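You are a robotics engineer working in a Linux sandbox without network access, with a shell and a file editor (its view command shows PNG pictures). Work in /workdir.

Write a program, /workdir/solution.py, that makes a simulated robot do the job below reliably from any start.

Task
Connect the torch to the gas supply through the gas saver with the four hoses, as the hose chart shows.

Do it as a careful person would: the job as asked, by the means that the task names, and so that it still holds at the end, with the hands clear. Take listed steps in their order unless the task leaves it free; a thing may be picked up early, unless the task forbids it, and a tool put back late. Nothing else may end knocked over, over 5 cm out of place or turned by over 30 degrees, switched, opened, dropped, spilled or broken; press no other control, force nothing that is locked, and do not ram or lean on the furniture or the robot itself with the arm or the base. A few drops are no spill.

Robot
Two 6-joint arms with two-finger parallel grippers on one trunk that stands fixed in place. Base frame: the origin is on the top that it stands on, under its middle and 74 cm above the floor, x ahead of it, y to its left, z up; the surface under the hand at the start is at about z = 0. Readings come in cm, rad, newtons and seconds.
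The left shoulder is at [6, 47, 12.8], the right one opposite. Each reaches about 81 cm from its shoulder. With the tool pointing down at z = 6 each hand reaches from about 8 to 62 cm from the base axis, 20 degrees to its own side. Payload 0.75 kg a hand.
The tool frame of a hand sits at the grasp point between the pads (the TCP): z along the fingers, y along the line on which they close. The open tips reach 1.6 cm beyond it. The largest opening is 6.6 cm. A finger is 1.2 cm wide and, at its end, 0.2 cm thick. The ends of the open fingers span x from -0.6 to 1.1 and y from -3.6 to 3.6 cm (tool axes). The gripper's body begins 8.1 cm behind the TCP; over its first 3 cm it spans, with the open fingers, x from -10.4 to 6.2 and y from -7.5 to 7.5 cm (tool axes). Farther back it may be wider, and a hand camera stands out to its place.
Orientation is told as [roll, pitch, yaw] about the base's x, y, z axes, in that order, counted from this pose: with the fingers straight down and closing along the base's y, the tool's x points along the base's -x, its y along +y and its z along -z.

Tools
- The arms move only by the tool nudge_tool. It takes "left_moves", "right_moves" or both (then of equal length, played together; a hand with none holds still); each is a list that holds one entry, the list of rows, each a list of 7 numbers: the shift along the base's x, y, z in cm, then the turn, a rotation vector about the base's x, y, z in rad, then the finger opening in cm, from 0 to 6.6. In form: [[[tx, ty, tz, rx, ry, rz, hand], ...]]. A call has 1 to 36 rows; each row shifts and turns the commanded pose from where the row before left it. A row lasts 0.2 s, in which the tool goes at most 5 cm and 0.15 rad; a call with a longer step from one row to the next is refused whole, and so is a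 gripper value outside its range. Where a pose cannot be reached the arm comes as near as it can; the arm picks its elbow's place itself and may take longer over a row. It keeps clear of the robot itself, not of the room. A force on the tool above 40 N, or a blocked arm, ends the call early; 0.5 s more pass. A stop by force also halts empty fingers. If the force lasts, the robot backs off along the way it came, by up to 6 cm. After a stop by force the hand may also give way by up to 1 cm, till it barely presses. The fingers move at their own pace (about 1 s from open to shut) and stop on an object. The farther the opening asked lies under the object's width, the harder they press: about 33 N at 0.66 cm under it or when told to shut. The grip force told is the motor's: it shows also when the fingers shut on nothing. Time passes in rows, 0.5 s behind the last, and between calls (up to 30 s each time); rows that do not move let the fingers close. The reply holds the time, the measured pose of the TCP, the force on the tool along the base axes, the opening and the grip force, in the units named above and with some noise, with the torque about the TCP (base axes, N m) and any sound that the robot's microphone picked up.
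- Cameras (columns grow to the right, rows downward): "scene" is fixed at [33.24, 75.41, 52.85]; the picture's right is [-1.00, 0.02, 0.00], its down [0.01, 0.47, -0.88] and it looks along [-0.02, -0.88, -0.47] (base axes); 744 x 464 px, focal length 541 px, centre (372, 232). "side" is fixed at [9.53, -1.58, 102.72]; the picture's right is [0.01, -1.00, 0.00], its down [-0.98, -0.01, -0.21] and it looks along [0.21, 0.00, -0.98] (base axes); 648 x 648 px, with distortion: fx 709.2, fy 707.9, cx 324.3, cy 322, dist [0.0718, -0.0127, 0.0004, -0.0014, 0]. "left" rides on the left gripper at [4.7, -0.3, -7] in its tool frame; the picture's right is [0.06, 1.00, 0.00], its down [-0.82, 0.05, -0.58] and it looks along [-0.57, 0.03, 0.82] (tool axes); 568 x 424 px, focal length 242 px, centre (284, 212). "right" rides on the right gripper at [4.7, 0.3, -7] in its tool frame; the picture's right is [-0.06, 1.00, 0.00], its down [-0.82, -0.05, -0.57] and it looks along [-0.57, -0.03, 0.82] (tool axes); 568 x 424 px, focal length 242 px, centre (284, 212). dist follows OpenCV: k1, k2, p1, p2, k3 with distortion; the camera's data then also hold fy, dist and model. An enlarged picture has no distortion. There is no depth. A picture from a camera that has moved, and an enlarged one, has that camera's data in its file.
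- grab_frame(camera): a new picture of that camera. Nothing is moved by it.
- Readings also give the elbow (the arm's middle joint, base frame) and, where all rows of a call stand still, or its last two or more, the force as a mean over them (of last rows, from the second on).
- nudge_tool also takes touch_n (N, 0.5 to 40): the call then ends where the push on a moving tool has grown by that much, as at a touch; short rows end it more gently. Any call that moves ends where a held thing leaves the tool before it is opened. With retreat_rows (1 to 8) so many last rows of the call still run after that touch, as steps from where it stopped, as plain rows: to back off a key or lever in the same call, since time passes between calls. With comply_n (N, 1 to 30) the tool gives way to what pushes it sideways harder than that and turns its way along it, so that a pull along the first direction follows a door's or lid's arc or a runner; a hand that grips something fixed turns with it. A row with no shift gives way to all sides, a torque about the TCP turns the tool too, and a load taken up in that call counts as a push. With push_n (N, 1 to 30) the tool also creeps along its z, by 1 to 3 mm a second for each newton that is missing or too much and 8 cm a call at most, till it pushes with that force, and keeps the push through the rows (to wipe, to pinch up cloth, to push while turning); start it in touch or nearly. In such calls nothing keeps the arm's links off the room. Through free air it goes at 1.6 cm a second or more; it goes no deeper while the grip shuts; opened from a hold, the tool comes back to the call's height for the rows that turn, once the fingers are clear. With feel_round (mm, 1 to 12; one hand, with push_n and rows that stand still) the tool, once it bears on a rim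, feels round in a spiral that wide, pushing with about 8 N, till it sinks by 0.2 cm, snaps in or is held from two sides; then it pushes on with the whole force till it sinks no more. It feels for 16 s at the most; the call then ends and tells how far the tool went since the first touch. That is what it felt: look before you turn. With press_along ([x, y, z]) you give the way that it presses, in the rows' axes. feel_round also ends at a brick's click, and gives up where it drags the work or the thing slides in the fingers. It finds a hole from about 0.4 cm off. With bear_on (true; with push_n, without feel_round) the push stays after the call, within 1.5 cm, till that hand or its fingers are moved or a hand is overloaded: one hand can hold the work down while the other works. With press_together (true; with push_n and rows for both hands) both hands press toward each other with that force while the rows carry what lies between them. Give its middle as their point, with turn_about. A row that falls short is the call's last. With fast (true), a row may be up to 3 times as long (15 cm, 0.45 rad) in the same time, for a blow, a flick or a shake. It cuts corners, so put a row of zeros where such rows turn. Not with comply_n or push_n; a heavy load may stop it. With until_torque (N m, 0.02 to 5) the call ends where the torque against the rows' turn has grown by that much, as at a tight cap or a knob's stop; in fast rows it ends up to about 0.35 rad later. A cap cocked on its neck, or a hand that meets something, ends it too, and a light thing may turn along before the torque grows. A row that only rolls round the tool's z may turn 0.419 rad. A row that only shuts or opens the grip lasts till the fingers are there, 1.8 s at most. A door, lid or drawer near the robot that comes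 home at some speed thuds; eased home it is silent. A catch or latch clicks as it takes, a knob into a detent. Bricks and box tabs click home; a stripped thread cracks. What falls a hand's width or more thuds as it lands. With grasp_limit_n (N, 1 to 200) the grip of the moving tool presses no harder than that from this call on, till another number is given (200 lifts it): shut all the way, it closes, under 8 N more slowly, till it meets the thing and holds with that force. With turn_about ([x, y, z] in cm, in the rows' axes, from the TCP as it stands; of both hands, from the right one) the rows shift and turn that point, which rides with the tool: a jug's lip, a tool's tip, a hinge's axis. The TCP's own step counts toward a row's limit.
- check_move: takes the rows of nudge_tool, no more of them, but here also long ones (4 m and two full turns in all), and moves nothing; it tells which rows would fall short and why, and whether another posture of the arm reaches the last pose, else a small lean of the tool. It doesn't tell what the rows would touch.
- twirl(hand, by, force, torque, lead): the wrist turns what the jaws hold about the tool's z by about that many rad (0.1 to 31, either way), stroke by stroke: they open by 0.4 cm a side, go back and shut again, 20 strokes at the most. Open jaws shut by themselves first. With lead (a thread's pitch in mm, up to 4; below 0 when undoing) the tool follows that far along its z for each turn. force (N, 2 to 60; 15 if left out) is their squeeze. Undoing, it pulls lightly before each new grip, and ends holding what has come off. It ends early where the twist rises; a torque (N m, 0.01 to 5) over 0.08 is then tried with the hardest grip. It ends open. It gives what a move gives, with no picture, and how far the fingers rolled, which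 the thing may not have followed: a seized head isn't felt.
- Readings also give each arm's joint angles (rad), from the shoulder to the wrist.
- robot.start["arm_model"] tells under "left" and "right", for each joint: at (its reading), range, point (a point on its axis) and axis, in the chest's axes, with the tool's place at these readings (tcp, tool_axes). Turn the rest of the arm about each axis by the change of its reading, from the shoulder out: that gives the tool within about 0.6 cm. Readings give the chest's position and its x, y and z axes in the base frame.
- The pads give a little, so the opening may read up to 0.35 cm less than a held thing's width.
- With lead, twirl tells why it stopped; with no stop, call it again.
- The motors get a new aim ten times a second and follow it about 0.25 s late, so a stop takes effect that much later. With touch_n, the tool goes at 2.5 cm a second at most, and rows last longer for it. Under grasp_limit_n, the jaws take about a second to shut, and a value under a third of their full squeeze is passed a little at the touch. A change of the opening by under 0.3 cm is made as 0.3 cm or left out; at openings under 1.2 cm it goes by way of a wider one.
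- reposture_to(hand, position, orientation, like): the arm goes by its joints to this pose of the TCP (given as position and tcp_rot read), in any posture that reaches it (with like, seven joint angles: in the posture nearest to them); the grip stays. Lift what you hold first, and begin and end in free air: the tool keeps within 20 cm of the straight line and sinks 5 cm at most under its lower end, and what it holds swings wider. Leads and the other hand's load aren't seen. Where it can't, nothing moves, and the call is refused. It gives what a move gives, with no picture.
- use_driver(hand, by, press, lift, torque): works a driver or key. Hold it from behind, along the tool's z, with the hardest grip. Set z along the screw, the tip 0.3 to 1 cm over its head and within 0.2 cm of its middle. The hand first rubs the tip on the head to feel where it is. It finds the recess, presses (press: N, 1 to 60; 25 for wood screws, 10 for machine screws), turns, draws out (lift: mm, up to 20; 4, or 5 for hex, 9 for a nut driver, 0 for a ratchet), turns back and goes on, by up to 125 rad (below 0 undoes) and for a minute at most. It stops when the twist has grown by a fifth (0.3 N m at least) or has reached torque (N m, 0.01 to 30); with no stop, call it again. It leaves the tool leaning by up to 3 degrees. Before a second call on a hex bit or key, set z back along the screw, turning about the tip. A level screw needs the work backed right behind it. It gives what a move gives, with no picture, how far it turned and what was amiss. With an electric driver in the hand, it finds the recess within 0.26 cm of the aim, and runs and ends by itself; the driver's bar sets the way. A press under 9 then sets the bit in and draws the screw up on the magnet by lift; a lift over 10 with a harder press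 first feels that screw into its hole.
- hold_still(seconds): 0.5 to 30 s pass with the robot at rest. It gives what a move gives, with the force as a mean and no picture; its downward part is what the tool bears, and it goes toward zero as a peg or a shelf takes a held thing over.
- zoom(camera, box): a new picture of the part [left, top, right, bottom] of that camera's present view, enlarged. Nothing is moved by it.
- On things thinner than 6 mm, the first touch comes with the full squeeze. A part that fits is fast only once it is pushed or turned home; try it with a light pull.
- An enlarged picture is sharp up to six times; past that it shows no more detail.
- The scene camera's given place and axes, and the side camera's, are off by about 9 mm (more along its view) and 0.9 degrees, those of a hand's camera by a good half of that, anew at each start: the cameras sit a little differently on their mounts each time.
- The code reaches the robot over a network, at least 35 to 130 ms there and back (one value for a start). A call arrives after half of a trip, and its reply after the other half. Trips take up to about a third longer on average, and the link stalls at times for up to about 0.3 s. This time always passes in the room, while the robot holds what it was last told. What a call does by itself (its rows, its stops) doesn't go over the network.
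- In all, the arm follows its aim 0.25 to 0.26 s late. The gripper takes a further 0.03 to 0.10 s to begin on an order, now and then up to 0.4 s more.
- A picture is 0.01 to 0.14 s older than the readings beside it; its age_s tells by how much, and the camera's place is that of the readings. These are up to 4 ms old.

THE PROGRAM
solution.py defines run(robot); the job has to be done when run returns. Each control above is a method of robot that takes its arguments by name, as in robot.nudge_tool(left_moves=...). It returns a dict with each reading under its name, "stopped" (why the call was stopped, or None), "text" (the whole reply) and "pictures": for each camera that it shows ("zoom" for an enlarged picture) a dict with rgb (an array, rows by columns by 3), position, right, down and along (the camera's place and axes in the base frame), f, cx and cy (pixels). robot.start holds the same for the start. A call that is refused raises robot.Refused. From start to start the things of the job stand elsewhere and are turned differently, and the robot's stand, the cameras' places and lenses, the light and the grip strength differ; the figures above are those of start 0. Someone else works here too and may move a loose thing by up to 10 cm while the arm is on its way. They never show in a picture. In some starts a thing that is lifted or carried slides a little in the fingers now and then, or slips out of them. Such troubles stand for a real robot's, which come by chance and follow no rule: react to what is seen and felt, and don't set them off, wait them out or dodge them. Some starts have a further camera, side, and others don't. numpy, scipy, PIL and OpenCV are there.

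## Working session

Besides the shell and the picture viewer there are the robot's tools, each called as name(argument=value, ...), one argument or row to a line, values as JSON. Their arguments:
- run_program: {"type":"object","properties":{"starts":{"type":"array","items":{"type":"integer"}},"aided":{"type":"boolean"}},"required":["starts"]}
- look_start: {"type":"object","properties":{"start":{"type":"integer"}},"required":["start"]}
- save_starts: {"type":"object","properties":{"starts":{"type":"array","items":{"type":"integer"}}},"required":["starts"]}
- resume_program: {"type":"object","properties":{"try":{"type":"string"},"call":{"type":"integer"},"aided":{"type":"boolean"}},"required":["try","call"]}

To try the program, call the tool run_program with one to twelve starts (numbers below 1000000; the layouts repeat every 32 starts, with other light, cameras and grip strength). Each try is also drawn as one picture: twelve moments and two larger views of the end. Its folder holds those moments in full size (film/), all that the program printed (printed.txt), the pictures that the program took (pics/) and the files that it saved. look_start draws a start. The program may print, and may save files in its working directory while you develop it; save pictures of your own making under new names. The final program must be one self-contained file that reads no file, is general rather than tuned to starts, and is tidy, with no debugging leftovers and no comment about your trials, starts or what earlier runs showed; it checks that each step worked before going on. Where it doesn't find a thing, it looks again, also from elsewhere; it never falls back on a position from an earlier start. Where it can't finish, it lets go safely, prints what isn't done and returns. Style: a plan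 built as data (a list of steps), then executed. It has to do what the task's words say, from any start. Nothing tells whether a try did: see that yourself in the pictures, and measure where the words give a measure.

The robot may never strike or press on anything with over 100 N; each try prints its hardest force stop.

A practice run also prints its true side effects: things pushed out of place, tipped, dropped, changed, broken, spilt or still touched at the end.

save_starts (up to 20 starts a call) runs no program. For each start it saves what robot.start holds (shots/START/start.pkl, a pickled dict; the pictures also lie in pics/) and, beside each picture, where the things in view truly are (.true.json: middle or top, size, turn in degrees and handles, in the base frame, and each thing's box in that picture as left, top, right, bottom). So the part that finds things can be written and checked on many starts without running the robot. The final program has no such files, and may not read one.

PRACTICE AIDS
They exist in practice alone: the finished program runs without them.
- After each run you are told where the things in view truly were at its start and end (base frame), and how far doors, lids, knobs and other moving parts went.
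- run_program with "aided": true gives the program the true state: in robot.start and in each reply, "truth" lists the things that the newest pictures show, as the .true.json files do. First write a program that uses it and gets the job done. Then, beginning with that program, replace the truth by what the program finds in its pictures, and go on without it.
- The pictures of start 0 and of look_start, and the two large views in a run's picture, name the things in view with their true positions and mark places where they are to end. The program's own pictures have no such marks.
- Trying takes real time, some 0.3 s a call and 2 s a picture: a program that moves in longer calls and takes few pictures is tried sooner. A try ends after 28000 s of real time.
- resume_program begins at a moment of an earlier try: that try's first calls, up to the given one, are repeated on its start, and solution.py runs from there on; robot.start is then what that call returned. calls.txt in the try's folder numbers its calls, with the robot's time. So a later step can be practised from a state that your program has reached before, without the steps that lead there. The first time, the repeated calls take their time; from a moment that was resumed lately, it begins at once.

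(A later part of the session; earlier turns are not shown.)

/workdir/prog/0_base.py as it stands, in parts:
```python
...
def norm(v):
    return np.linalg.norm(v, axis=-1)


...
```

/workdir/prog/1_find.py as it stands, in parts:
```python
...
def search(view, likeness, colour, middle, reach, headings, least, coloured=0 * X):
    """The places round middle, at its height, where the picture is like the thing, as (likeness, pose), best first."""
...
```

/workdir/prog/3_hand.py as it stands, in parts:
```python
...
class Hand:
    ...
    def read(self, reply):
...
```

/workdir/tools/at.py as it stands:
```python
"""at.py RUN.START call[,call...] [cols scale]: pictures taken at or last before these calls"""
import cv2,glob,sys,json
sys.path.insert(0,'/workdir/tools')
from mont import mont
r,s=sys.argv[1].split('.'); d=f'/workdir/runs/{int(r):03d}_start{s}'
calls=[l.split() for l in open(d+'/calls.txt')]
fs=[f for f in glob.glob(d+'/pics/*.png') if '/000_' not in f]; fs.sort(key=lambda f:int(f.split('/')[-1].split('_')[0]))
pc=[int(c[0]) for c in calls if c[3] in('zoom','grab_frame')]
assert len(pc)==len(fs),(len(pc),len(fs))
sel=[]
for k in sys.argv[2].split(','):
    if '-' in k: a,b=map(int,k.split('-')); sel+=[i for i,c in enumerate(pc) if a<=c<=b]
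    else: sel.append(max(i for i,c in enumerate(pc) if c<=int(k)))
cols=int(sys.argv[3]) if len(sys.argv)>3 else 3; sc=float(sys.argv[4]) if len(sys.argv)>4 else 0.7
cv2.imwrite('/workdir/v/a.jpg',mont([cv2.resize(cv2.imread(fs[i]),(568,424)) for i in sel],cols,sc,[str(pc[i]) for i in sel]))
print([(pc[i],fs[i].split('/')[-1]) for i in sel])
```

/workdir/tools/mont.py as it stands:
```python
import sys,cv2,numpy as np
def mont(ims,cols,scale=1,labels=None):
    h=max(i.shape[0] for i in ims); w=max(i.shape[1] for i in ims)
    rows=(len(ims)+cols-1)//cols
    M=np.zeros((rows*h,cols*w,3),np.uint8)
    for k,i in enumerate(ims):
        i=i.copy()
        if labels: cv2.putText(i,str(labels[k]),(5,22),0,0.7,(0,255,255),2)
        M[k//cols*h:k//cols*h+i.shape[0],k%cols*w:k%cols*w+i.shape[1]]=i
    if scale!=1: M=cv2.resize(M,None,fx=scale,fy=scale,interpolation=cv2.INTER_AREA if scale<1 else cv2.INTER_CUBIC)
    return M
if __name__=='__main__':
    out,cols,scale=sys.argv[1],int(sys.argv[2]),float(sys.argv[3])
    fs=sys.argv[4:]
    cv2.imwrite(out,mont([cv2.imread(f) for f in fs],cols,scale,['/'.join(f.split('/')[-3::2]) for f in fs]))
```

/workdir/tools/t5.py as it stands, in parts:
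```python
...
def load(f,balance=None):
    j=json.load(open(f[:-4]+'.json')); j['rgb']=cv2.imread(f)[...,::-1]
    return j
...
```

View /workdir/v/a.jpg

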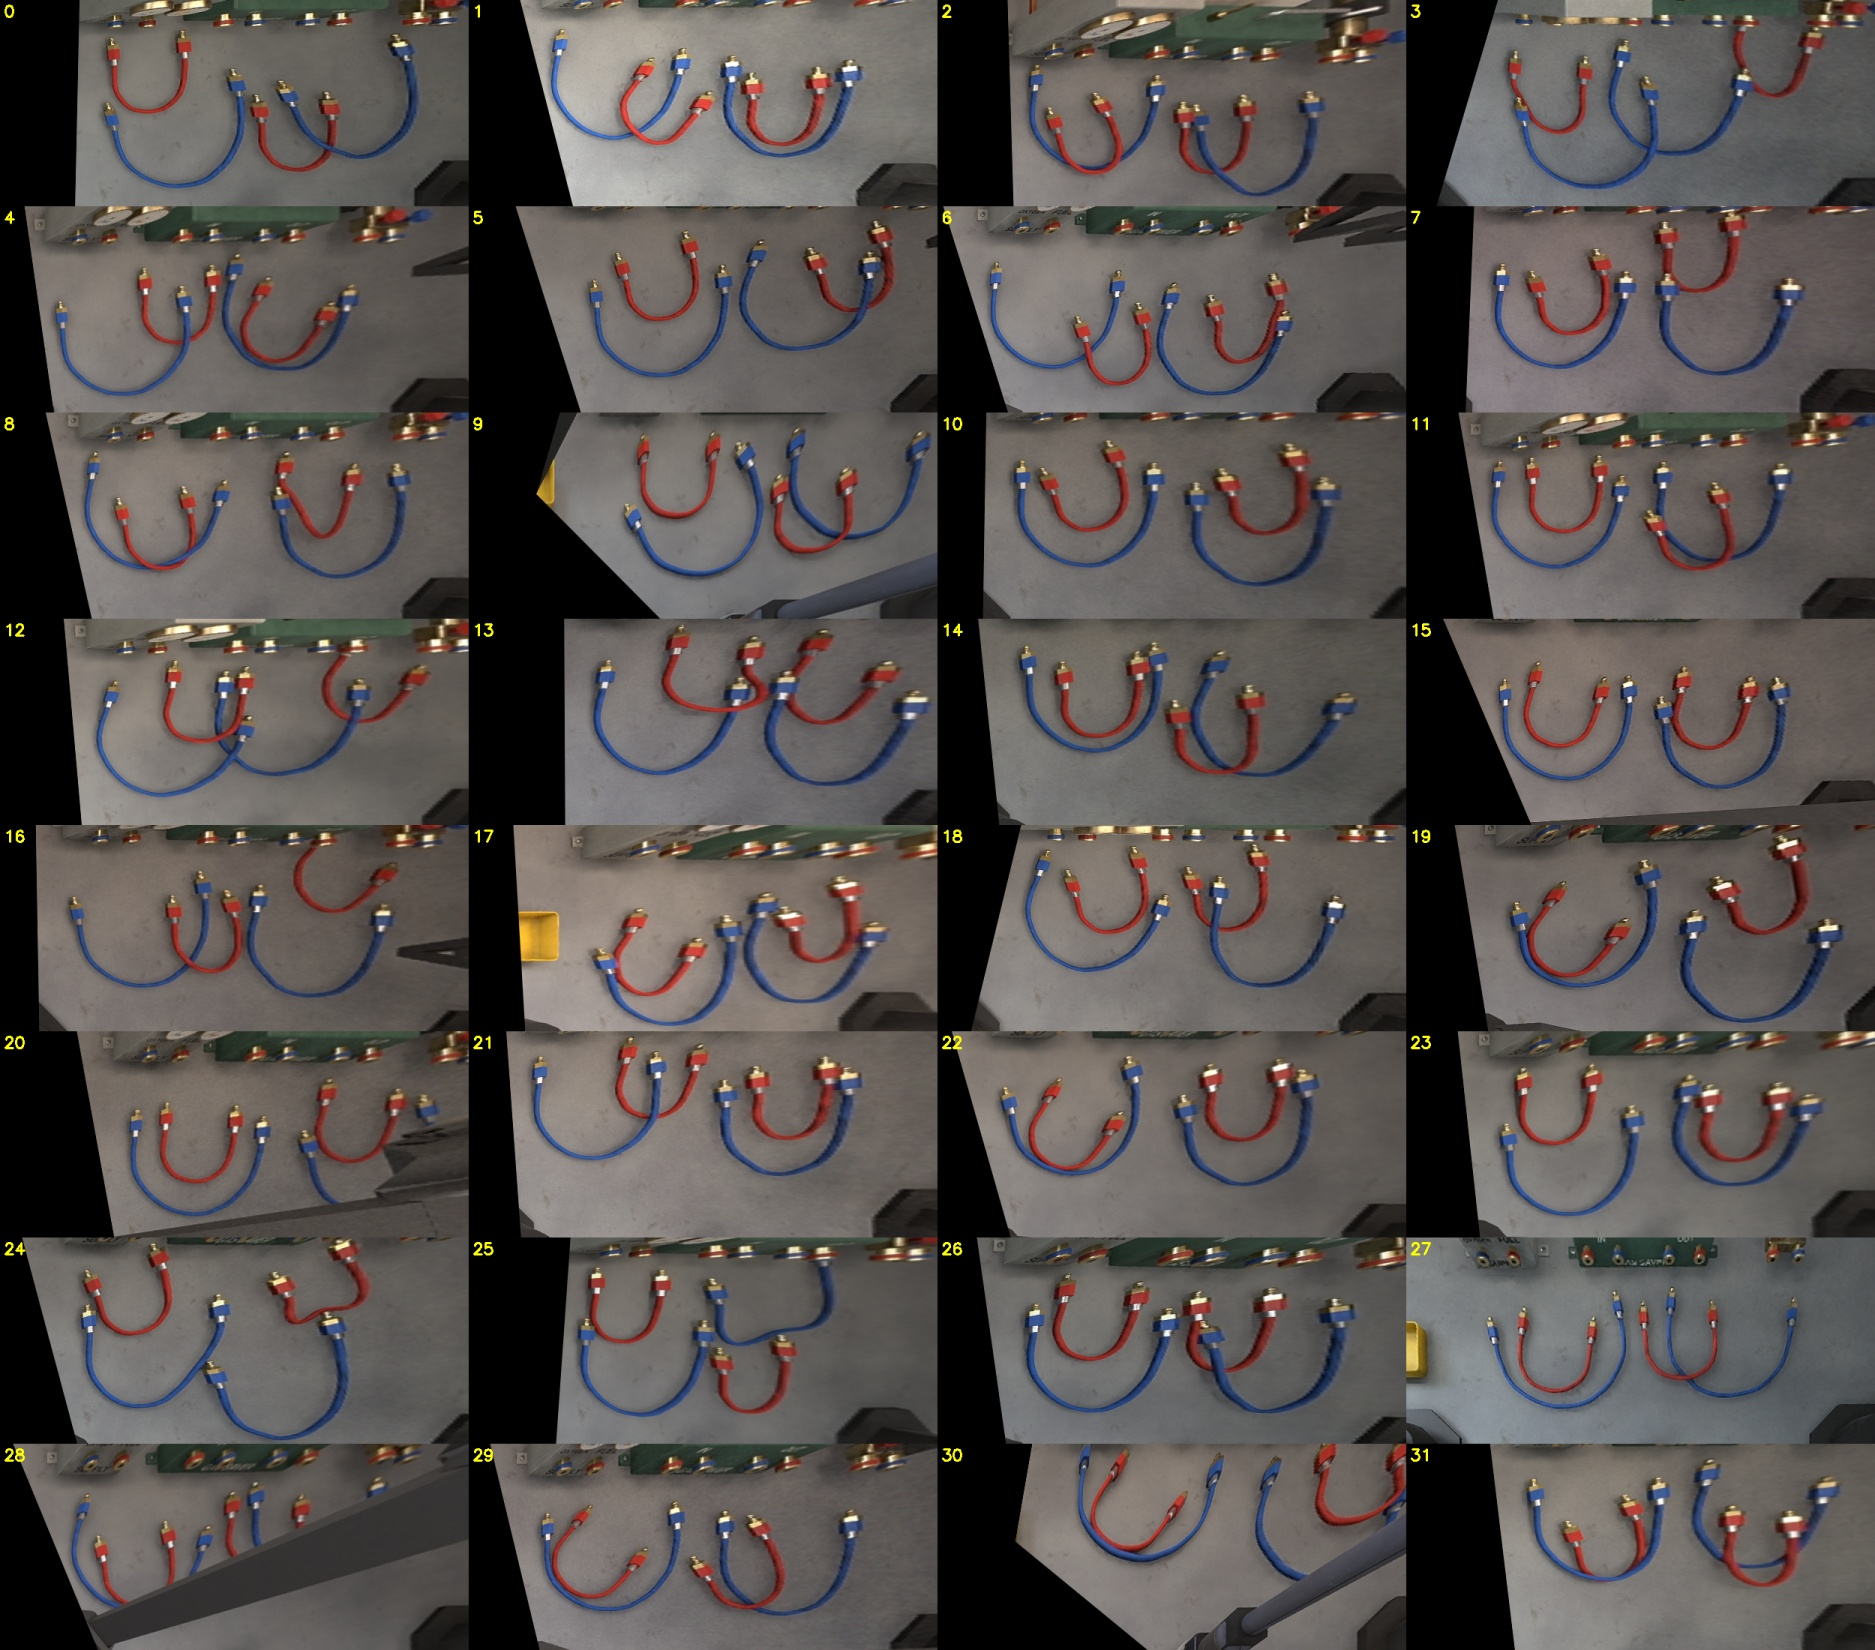

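```bash
cd /workdir; awk -F'[][]' '$2>=380 && $2<=520' runs/021_start16/notes.txt | cut -c1-190 | grep -v "press\|  up \|socket \[" | head -60; python tools/at.py 21.16 405-418,436,454,473 4 0.6
```

```text
[381]    see tip [-2.21 -0.18 -0.5 ] ang [-0.8 -0.1] met 0.66 held [ 0.35 -0.02  0.85] tilt 0.29 o 1.84 F [-3.5 -5.1 -0.1]
[383]    see tip [-2.14  0.1   0.07] ang [-0.1 -0.1] met 0.7 held [ 0.35 -0.02  0.85] tilt 0.29 o 1.84 F [-3.8 -4.8 -0.5]
[388]    see tip [-0.41  0.14 -0.28] ang [-0.2 -0. ] met 0.7 held [ 0.34 -0.02  0.86] tilt 0.29 o 1.84 F [-4.1 -4.6  0.7]
[393]    see tip [-0.28  0.06 -0.13] ang [0.1 0.2] met 0.66 held [ 0.34 -0.02  0.86] tilt 0.29 o 1.84 F [-2.4 -5.7 -0.5]
[396]    see tip [-0.29  0.03 -0.01] ang [-0.1  0.3] met 0.73 held [ 0.34 -0.02  0.86] tilt 0.29 o 1.84 F [-4.3 -5.1 -1.2]
[397]       * 569.2 ['the right tool went since the first touch: [0.45, 0.02, -0.12]', 'stopped in row 3 (right hand): it sank and bears again, or is held from two sides; the commanded pose 
[398]    see tip [ 0.35  0.   -0.01] ang [-2.2  2.6] met 0.63 held [ 0.35 -0.02  0.85] tilt 0.25 o 1.84 F [-1.6 -1.8  2. ]
[403]    see tip [-2.81  0.16  1.02] ang [0.2 0.5] met 0.61 held [ 0.37 -0.02  0.82] tilt 0.17 o 1.84 F [0.3 0.9 0.6]
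[405]    see tip [-2.52 -0.23 -0.47] ang [ 0.2 -0.2] met 0.61 held [ 0.37 -0.02  0.83] tilt 0.16 o 1.84 F [-4.2 -4.9 -1. ]
[407]    see tip [-2.11  0.04 -0.05] ang [ 0.1 -0. ] met 0.62 held [ 0.36 -0.02  0.83] tilt 0.16 o 1.84 F [-4.8 -5.5 -0.6]
[412]    see tip [-0.2   0.09 -0.12] ang [ 0.  -0.2] met 0.65 held [ 0.36 -0.02  0.84] tilt 0.16 o 1.84 F [-4.4 -4.9 -0.9]
[414]    see tip [-0.43  0.    0.05] ang [-0.1  0.1] met 0.65 held [ 0.36 -0.02  0.84] tilt 0.16 o 1.84 F [-4.9 -5.9 -0.2]
[415]       * 601.7 ['the right tool went since the first touch: [0.7, 0.13, -1.36]']
[416] SETBACK plug a hose into the blue socket of the gas saver OUT the blue plug does not sit in the fingers as it should
[435]    hose blue 2.0 [ 34. -26. -15.] [ 41.  -3. -15.] 
[435]    hose red 3.2 supply gas saver IN 
[435]    hose red 3.6 [ 47. -15. -45.] torch 
[435]    hose blue 4.3 gas saver IN supply 
[435] >>> the blue socket of the torch right 0.3 0.0
[437] SETBACK plug a hose into the blue socket of the torch the blue hose is not where it was seen
[453]    hose blue 2.0 [ 41.  -3. -15.] [ 34. -26. -15.] 
[453]    hose red 3.0 gas saver IN supply 
[453]    hose red 3.5 [ 47. -15. -45.] torch 
[453]    hose blue 3.7 supply gas saver IN 
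[453] >>> the blue socket of the gas saver OUT right 0.3 0.2
[455] SETBACK plug a hose into the blue socket of the gas saver OUT the blue hose is not where it was seen
[471]    hose blue 1.7 [ 41.  -3. -15.] [ 34. -26. -15.] 
[471]    hose red 2.9 gas saver IN supply 
[471]    hose red 3.3 [ 47. -15. -45.] torch 
[471]    hose blue 4.2 gas saver IN supply 
[471] >>> the blue socket of the torch right 0.3 0.0
[473] SETBACK plug a hose into the blue socket of the torch the blue hose is not where it was seen
[489]    hose blue 1.9 [ 41.  -3. -15.] [ 34. -26. -15.] 
[489]    hose red 2.8 gas saver IN supply 
[489]    hose red 2.9 [ 46. -15. -45.] torch 
[489]    hose blue 4.1 gas saver IN supply 
[489] >>> the red socket of the gas saver OUT None None None
[489]    tug right 2 [ 43.66 -12.88   0.75] [  0.    0.  -33.4] 0.3 [-2.25  3.9   0.  ] 0.36
[494]       * 724.5 ["stopped in row 9 (right hand): the force on the tool changed by as much as was asked; the commanded pose now lies on the row's line, as far along as the tool got"]
[495]    hose grip 0.61 [ 43.47 -12.52   1.94]
[497]    tugged [-2.25  3.45  0.81] [ 4.   4.8 -1.2]
[499] SETBACK plug a hose into the red socket of the gas saver OUT its plug had to be drawn clear first
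[515]    hose blue 2.3 [ 35. -26. -15.] [ 41.  -3. -15.] 
[515]    hose red 3.2 gas saver IN supply 
[515]    hose red 3.3 [46. -8.  0.] torch 
[515]    hose blue 4.2 gas saver IN supply 
[515] >>> the red socket of the gas saver OUT right 0.3 0.0
[517]    hover [45.76 -8.78  1.04] [-0.8  0.8  1.5] 1.0 moved [ 0.2  -0.38  0.17]
[519]    down [45.78 -8.62  1.06] [-0.8  1.   2.1] 0.99 [ 1.62 -0.19  4.28]
[(405, '451_zoom.png'), (407, '453_zoom.png'), (412, '459_zoom.png'), (414, '461_zoom.png'), (416, '463_zoom.png'), (434, '482_right.png'), (452, '501_right.png'), (473, '523_zoom.png')]
```

View /workdir/v/a.jpg

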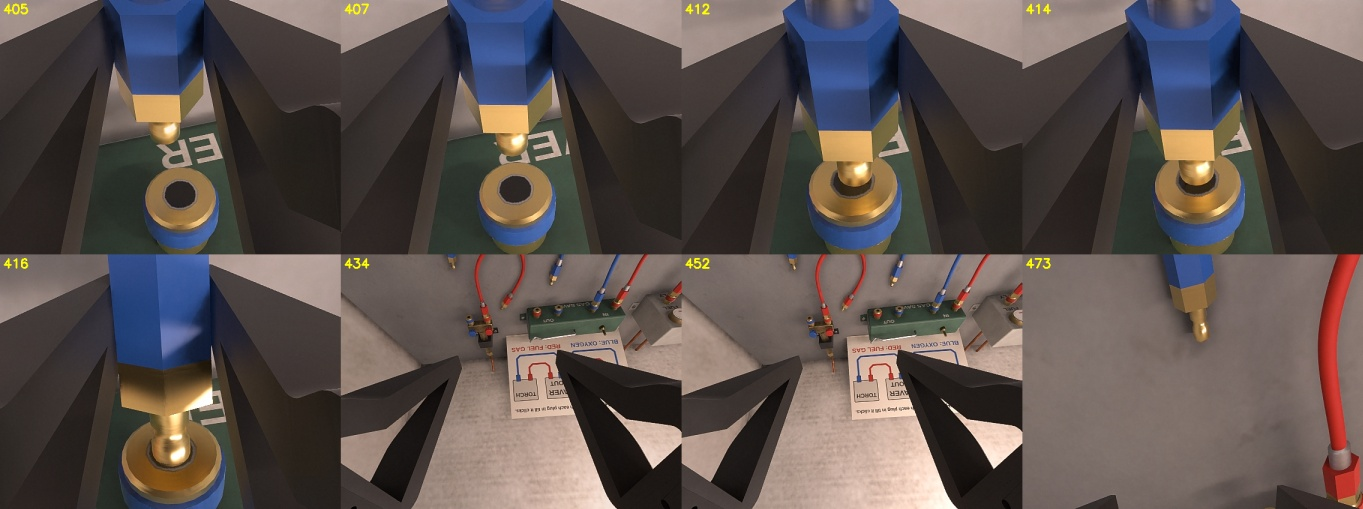

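```bash
cd /workdir; python - <<'E'
import pickle,numpy as np,json
np.set_printoptions(precision=2,suppress=True,linewidth=200)
L=pickle.load(open('runs/021_start16/log.pkl','rb'))
for c,h,p,R,r in L:
    if c in (415,417,418,419,420,421,436,454,472,490,516,542,543): print(c,h,p,np.array(r[h+'_position']),np.array(r[h+'_tcp_rot']),np.array(r[h+'_joint angles']),r[h+'_opening'])
E
cat runs/021_start16/pics/523_zoom.json; echo; grep -n "hose blue" runs/021_start16/notes.txt | grep -v supply | cut -c1-100; grep -n hover runs/021_start16/notes.txt; python tools/at.py 21.16 437,455,473,468,469,470 3 0.7
grep -h -A1 "went since" runs/02[01]*/notes.txt runs/019*/notes.txt | grep " see " | awk '{gsub(/[\[\]]/," "); print $4}' | sort -n | awk '{printf "%s ",$1}' | cut -c1-900
```

```text
415 right [44.75 -1.77  5.22] [45.79 -1.52  4.  ] [ 0.15 -0.18  0.01] [ 0.86  0.83  0.    0.91 -0.03  1.16  0.84] 1.63
417 right [37.82 -1.52  6.04] [40.48 -2.97  8.25] [ 0.03 -0.4  -0.16] [ 1.03  0.64  0.    1.15 -0.39  1.19  1.3 ] 1.63
418 right [37.82 -1.52  2.24] [40.53 -2.97  4.58] [ 0.04 -0.4  -0.16] [ 1.03  0.68  0.    1.21 -0.4   1.1   1.34] 1.63
419 right [37.82 -1.52  2.24] [40.52 -3.07  4.35] [ 0.03 -0.4  -0.16] [ 1.03  0.69  0.    1.21 -0.41  1.1   1.34] 3.23
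420 right [37.82 -1.52 12.5 ] [40.52 -3.04 12.65] [-0.01 -0.39 -0.15] [ 1.03  0.64  0.    1.   -0.37  1.37  1.23] 3.23
421 right [ 29.  -30.   30.1] [ 31.79 -31.25  31.95] [ 0.02 -0.19 -0.06] [ 0.61 -0.26  0.    1.55 -0.1   1.69  0.65] 6.6
436 right [ 34.51 -26.32  11.93] [ 37.16 -27.66  14.55] [ 0.05 -0.41 -0.33] [ 0.73 -0.09  0.    2.01 -0.39  1.01  1.23] 4.49
454 right [40.65 -2.78 11.93] [43.13 -4.34 13.78] [ 0.02 -0.4  -0.32] [ 0.98  0.68  0.    0.89 -0.38  1.44  1.32] 4.49
472 right [ 34.18 -26.21  11.93] [ 36.82 -27.65  14.66] [ 0.05 -0.4  -0.33] [ 0.74 -0.1   0.    2.02 -0.39  1.01  1.23] 4.49
490 right [ 43.69 -12.9   11.81] [ 46.46 -14.39  13.76] [ 0.03 -0.4  -0.64] [ 0.83  0.53  0.    1.16 -0.4   1.4   1.52] 4.49
516 right [45.6  -8.4  11.93] [45.64 -8.57 11.94] [ 0.01 -0.33 -0.04] [ 0.86  0.56  0.    1.15 -0.27  1.22  0.96] 4.49
543 right [44.67 -7.12  5.62] [45.79 -7.39  5.42] [-0.   -0.3   0.02] [ 0.86  0.67  0.    1.19 -0.26  1.1   0.94] 1.84
{"position": [30.08, -25.52, 19.29], "right": [0.3566, 0.9318, 0.0676], "down": [0.4749, -0.2431, 0.8458], "along": [0.8046, -0.2694, -0.5292], "f": 580.9, "cx": 305.0, "cy": 508.7, "age_s": 0.114}
49:[91]    hose blue 1.6 [ 34. -26.   0.] [ 38.  -1. -15.] 
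50:[91]    hose blue 1.7 [41. 10. 15.] [35. 36. 15.] 
96:[151]    hose blue 1.4 [41. 10. 15.] [35. 36. 15.] 
97:[151]    hose blue 1.9 [ 38.  -1. -15.] [ 35. -26.   0.] 
139:[206]    hose blue 1.4 [ 35. -26.   0.] [ 38.  -1. -15.] 
140:[206]    hose blue 1.8 [35. 36. 15.] [41. 10. 15.] 
176:[255]    hose blue 1.8 [ 38.  -1. -15.] [ 35. -26.   0.] 
221:[313]    hose blue 1.6 [ 35. -26.   0.] [ 38.  -1. -15.] 
260:[364]    hose blue 1.8 [ 38.  -1. -15.] [ 35. -26.   0.] 
311:[435]    hose blue 2.0 [ 34. -26. -15.] [ 41.  -3. -15.] 
317:[453]    hose blue 2.0 [ 41.  -3. -15.] [ 34. -26. -15.] 
323:[471]    hose blue 1.7 [ 41.  -3. -15.] [ 34. -26. -15.] 
329:[489]    hose blue 1.9 [ 41.  -3. -15.] [ 34. -26. -15.] 
339:[515]    hose blue 2.3 [ 35. -26. -15.] [ 41.  -3. -15.] 
387:[574]    hose blue 1.6 [ 34. -26. -15.] [ 41.  -3. -15.] 
427:[626]    hose blue 1.9 [ 34. -26. -15.] gas saver OUT 
475:[684]    hose blue 3.1 torch gas saver OUT 
54:[93]    hover [ 43.91 -26.37   1.12] [  1.4   0.6 -35. ] 0.96 moved [ 1.2  -0.24  0.25]
101:[153]    hover [35.55 15.41  0.93] [-0.3 -1.1  7.1] 0.98 moved [ 0.04 -0.22  0.06]
144:[208]    hover [35.04 35.27  0.86] [ 0.1 -1.6 13.8] 0.98 moved [-0.22 -0.45 -0.01]
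180:[257]    hover [37.22  6.38  1.44] [  4.6   0.7 -52.8] 0.99 moved [ 0.17 -0.57  0.57]
226:[315]    hover [40.82  9.41  0.95] [-0.3 -1.   1.2] 1.0 moved [-0.25 -0.19  0.08]
265:[366]    hover [37.91 -1.02  0.98] [ 0.7  0.5 -6.9] 0.99 moved [ 0.12 -0.06  0.11]
344:[517]    hover [45.76 -8.78  1.04] [-0.8  0.8  1.5] 1.0 moved [ 0.2  -0.38  0.17]
392:[576]    hover [40.7  -2.72  1.02] [  0.4   0.5 -13. ] 1.0 moved [ 0.07 -0.13  0.15]
432:[628]    hover [ 34.51 -26.46   1.12] [ 0.2  1.  -9. ] 0.96 moved [ 0.11 -0.32  0.25]
[(437, '485_zoom.png'), (455, '504_zoom.png'), (473, '523_zoom.png'), (468, '518_right.png'), (468, '518_right.png'), (470, '520_right.png')]
```

View /workdir/v/a.jpg

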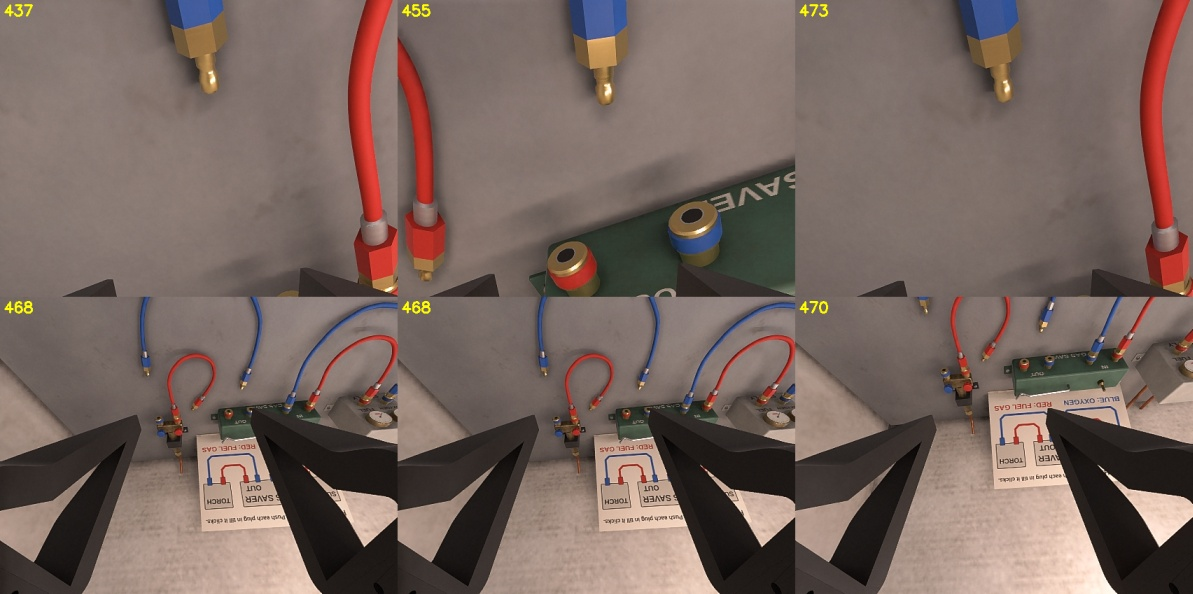

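```bash
cd /workdir; python - <<'E'
import pickle,numpy as np,glob,re,collections
from scipy.spatial.transform import Rotation as Ro
np.set_printoptions(precision=2,suppress=True,linewidth=200)
TD=np.diag([-1.,1,-1])
lags=[];dep=[];kinds=collections.Counter()
for d in sorted(glob.glob('runs/019_*')+glob.glob('runs/021_*')):
    L=pickle.load(open(d+'/log.pkl','rb'))
    for c,h,p,R,r in L:
        if abs(abs(p[1])-30)<1.5 and abs(p[2]-30)<1.5 and abs(p[0]-29)<2:
            Rr=Ro.from_euler('xyz',r[h+'_tcp_rot']).as_matrix()@TD
            lags.append((np.linalg.norm(p-r[h+'_position']),Ro.from_matrix(R@Rr.T).magnitude(),d,c))
    N=open(d+'/notes.txt').read().split('\n')
    for i,l in enumerate(N):
        if 'went since' in l:
            k=re.search(r'hand\): ([^;]*)',l); kinds[k and k[1]]+=1
            s=next((x for x in N[i+1:i+4] if ' see ' in x),None)
            if s:
                t=np.array(re.search(r'tip \[(.*?)\]',s)[1].split(),float); a=re.search(r'ang \[(.*?)\]',s)[1]; dep.append((t[0],np.hypot(*t[1:]),a,re.search(r' o (\S+)',s)[1],d[5:]))
a=np.array([l[:2] for l in lags]); print(len(a),np.percentile(a,[50,90,95,99,100],axis=0).T)
print([ (round(l[0],1),round(l[1],2),l[2][5:],l[3]) for l in sorted(lags)[::-1][:25]])
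print(kinds); dep.sort(); print(len(dep)); [print(x) for x in dep[:10]]; print(np.percentile([x[0] for x in dep],[10,50,90]))
L=pickle.load(open('runs/021_start16/log.pkl','rb'))
print([r for c,h,p,R,r in L if c==415])
E
```

```text
517 [[0.81 1.38 1.73 3.59 3.96]
 [0.01 0.02 0.02 0.05 0.06]]
[(np.float64(4.0), 0.06, '021_start16', 489), (np.float64(3.9), 0.06, '021_start16', 471), (np.float64(3.9), 0.06, '021_start16', 453), (np.float64(3.8), 0.06, '021_start16', 435), (np.float64(3.8), 0.05, '021_start16', 457), (np.float64(3.6), 0.05, '021_start16', 475), (np.float64(3.6), 0.05, '021_start16', 439), (np.float64(3.6), 0.05, '021_start16', 421), (np.float64(2.8), 0.06, '021_start10', 238), (np.float64(2.7), 0.03, '021_start8', 722), (np.float64(2.7), 0.02, '021_start8', 663), (np.float64(2.7), 0.05, '021_start10', 231), (np.float64(2.7), 0.02, '021_start8', 681), (np.float64(2.5), 0.02, '021_start8', 699), (np.float64(2.4), 0.02, '021_start8', 637), (np.float64(2.0), 0.02, '021_start8', 593), (np.float64(2.0), 0.01, '021_start8', 611), (np.float64(2.0), 0.02, '021_start8', 575), (np.float64(2.0), 0.03, '021_start4', 848), (np.float64(1.9), 0.03, '021_start4', 862), (np.float64(1.9), 0.04, '021_start4', 879), (np.float64(1.8), 0.03, '021_start4', 770), (np.float64(1.8), 0.02, '021_start7', 595), (np.float64(1.8), 0.03, '021_start4', 816), (np.float64(1.8), 0.03, '021_start4', 834)]
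Counter({'it sank and bears again, or is held from two sides': 142, None: 2})
143
(np.float64(0.29), np.float64(0.01414213562373095), '0.9 1.8', '1.86', '019_start3')
(np.float64(0.35), np.float64(0.01), '-2.2  2.6', '1.84', '021_start16')
(np.float64(0.41), np.float64(0.01414213562373095), '0.5 0.8', '1.84', '021_start7')
(np.float64(0.63), np.float64(0.0608276253029822), '0.7 0.5', '1.64', '021_start6')
(np.float64(0.64), np.float64(0.05385164807134504), ' 0.9 -2.8', '1.81', '019_start12')
(np.float64(0.65), np.float64(0.0), '-0.5  4. ', '1.85', '021_start11')
(np.float64(0.65), np.float64(0.03), '-0.8  4.7', '1.84', '021_start10')
(np.float64(0.67), np.float64(0.04), '0.  2.9', '1.86', '019_start2')
(np.float64(0.68), np.float64(0.0), '-0.3  1.1', '1.82', '021_start8')
(np.float64(0.68), np.float64(0.04123105625617661), '0.3 1.1', '1.82', '021_start25')
[0.71 0.79 0.86]
[{'stopped': None, 'time_s': 601.7, 'left_position': [29.31, 29.76, 30.91], 'left_tcp_rot': [-0.037, -0.061, 0.035], 'left_contact_force': [-0.6, -0.5, -0.6], 'left_mean force': [0.16, -0.07, 0.01], 'left_moment': [0.03, 0.01, 0.04], 'left_opening': 6.56, 'left_grasp_force': 0.1, 'left_joint angles': [0.644, -0.244, 0.0, 1.564, -0.009, 1.752, 0.674], 'left_elbow': [4.81, 47.9, 43.39], 'right_position': [45.79, -1.52, 4.0], 'right_tcp_rot': [0.155, -0.181, 0.012], 'right_contact_force': [-10.6, -2.2, -6.5], 'right_mean force': [-9.74, -5.34, -2.39], 'right_moment': [0.05, 0.05, 0.01], 'right_opening': 1.63, 'right_grasp_force': 33.6, 'right_joint angles': [0.862, 0.834, 0.0, 0.908, -0.033, 1.164, 0.845], 'right_elbow': [23.11, -27.1, 28.5], "right joints allow a turn about the tool's z of": [2.094, -3.84], 'the right tool went since the first touch': [0.7, 0.13, -1.36], 'chest position': [0.0, 0.01, 12.8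], 'chest axes': [[1.0, 0.0, -0.0001], [0.0, 1.0, 0.0], [0.0001, 0.0, 1.0]]}]
```

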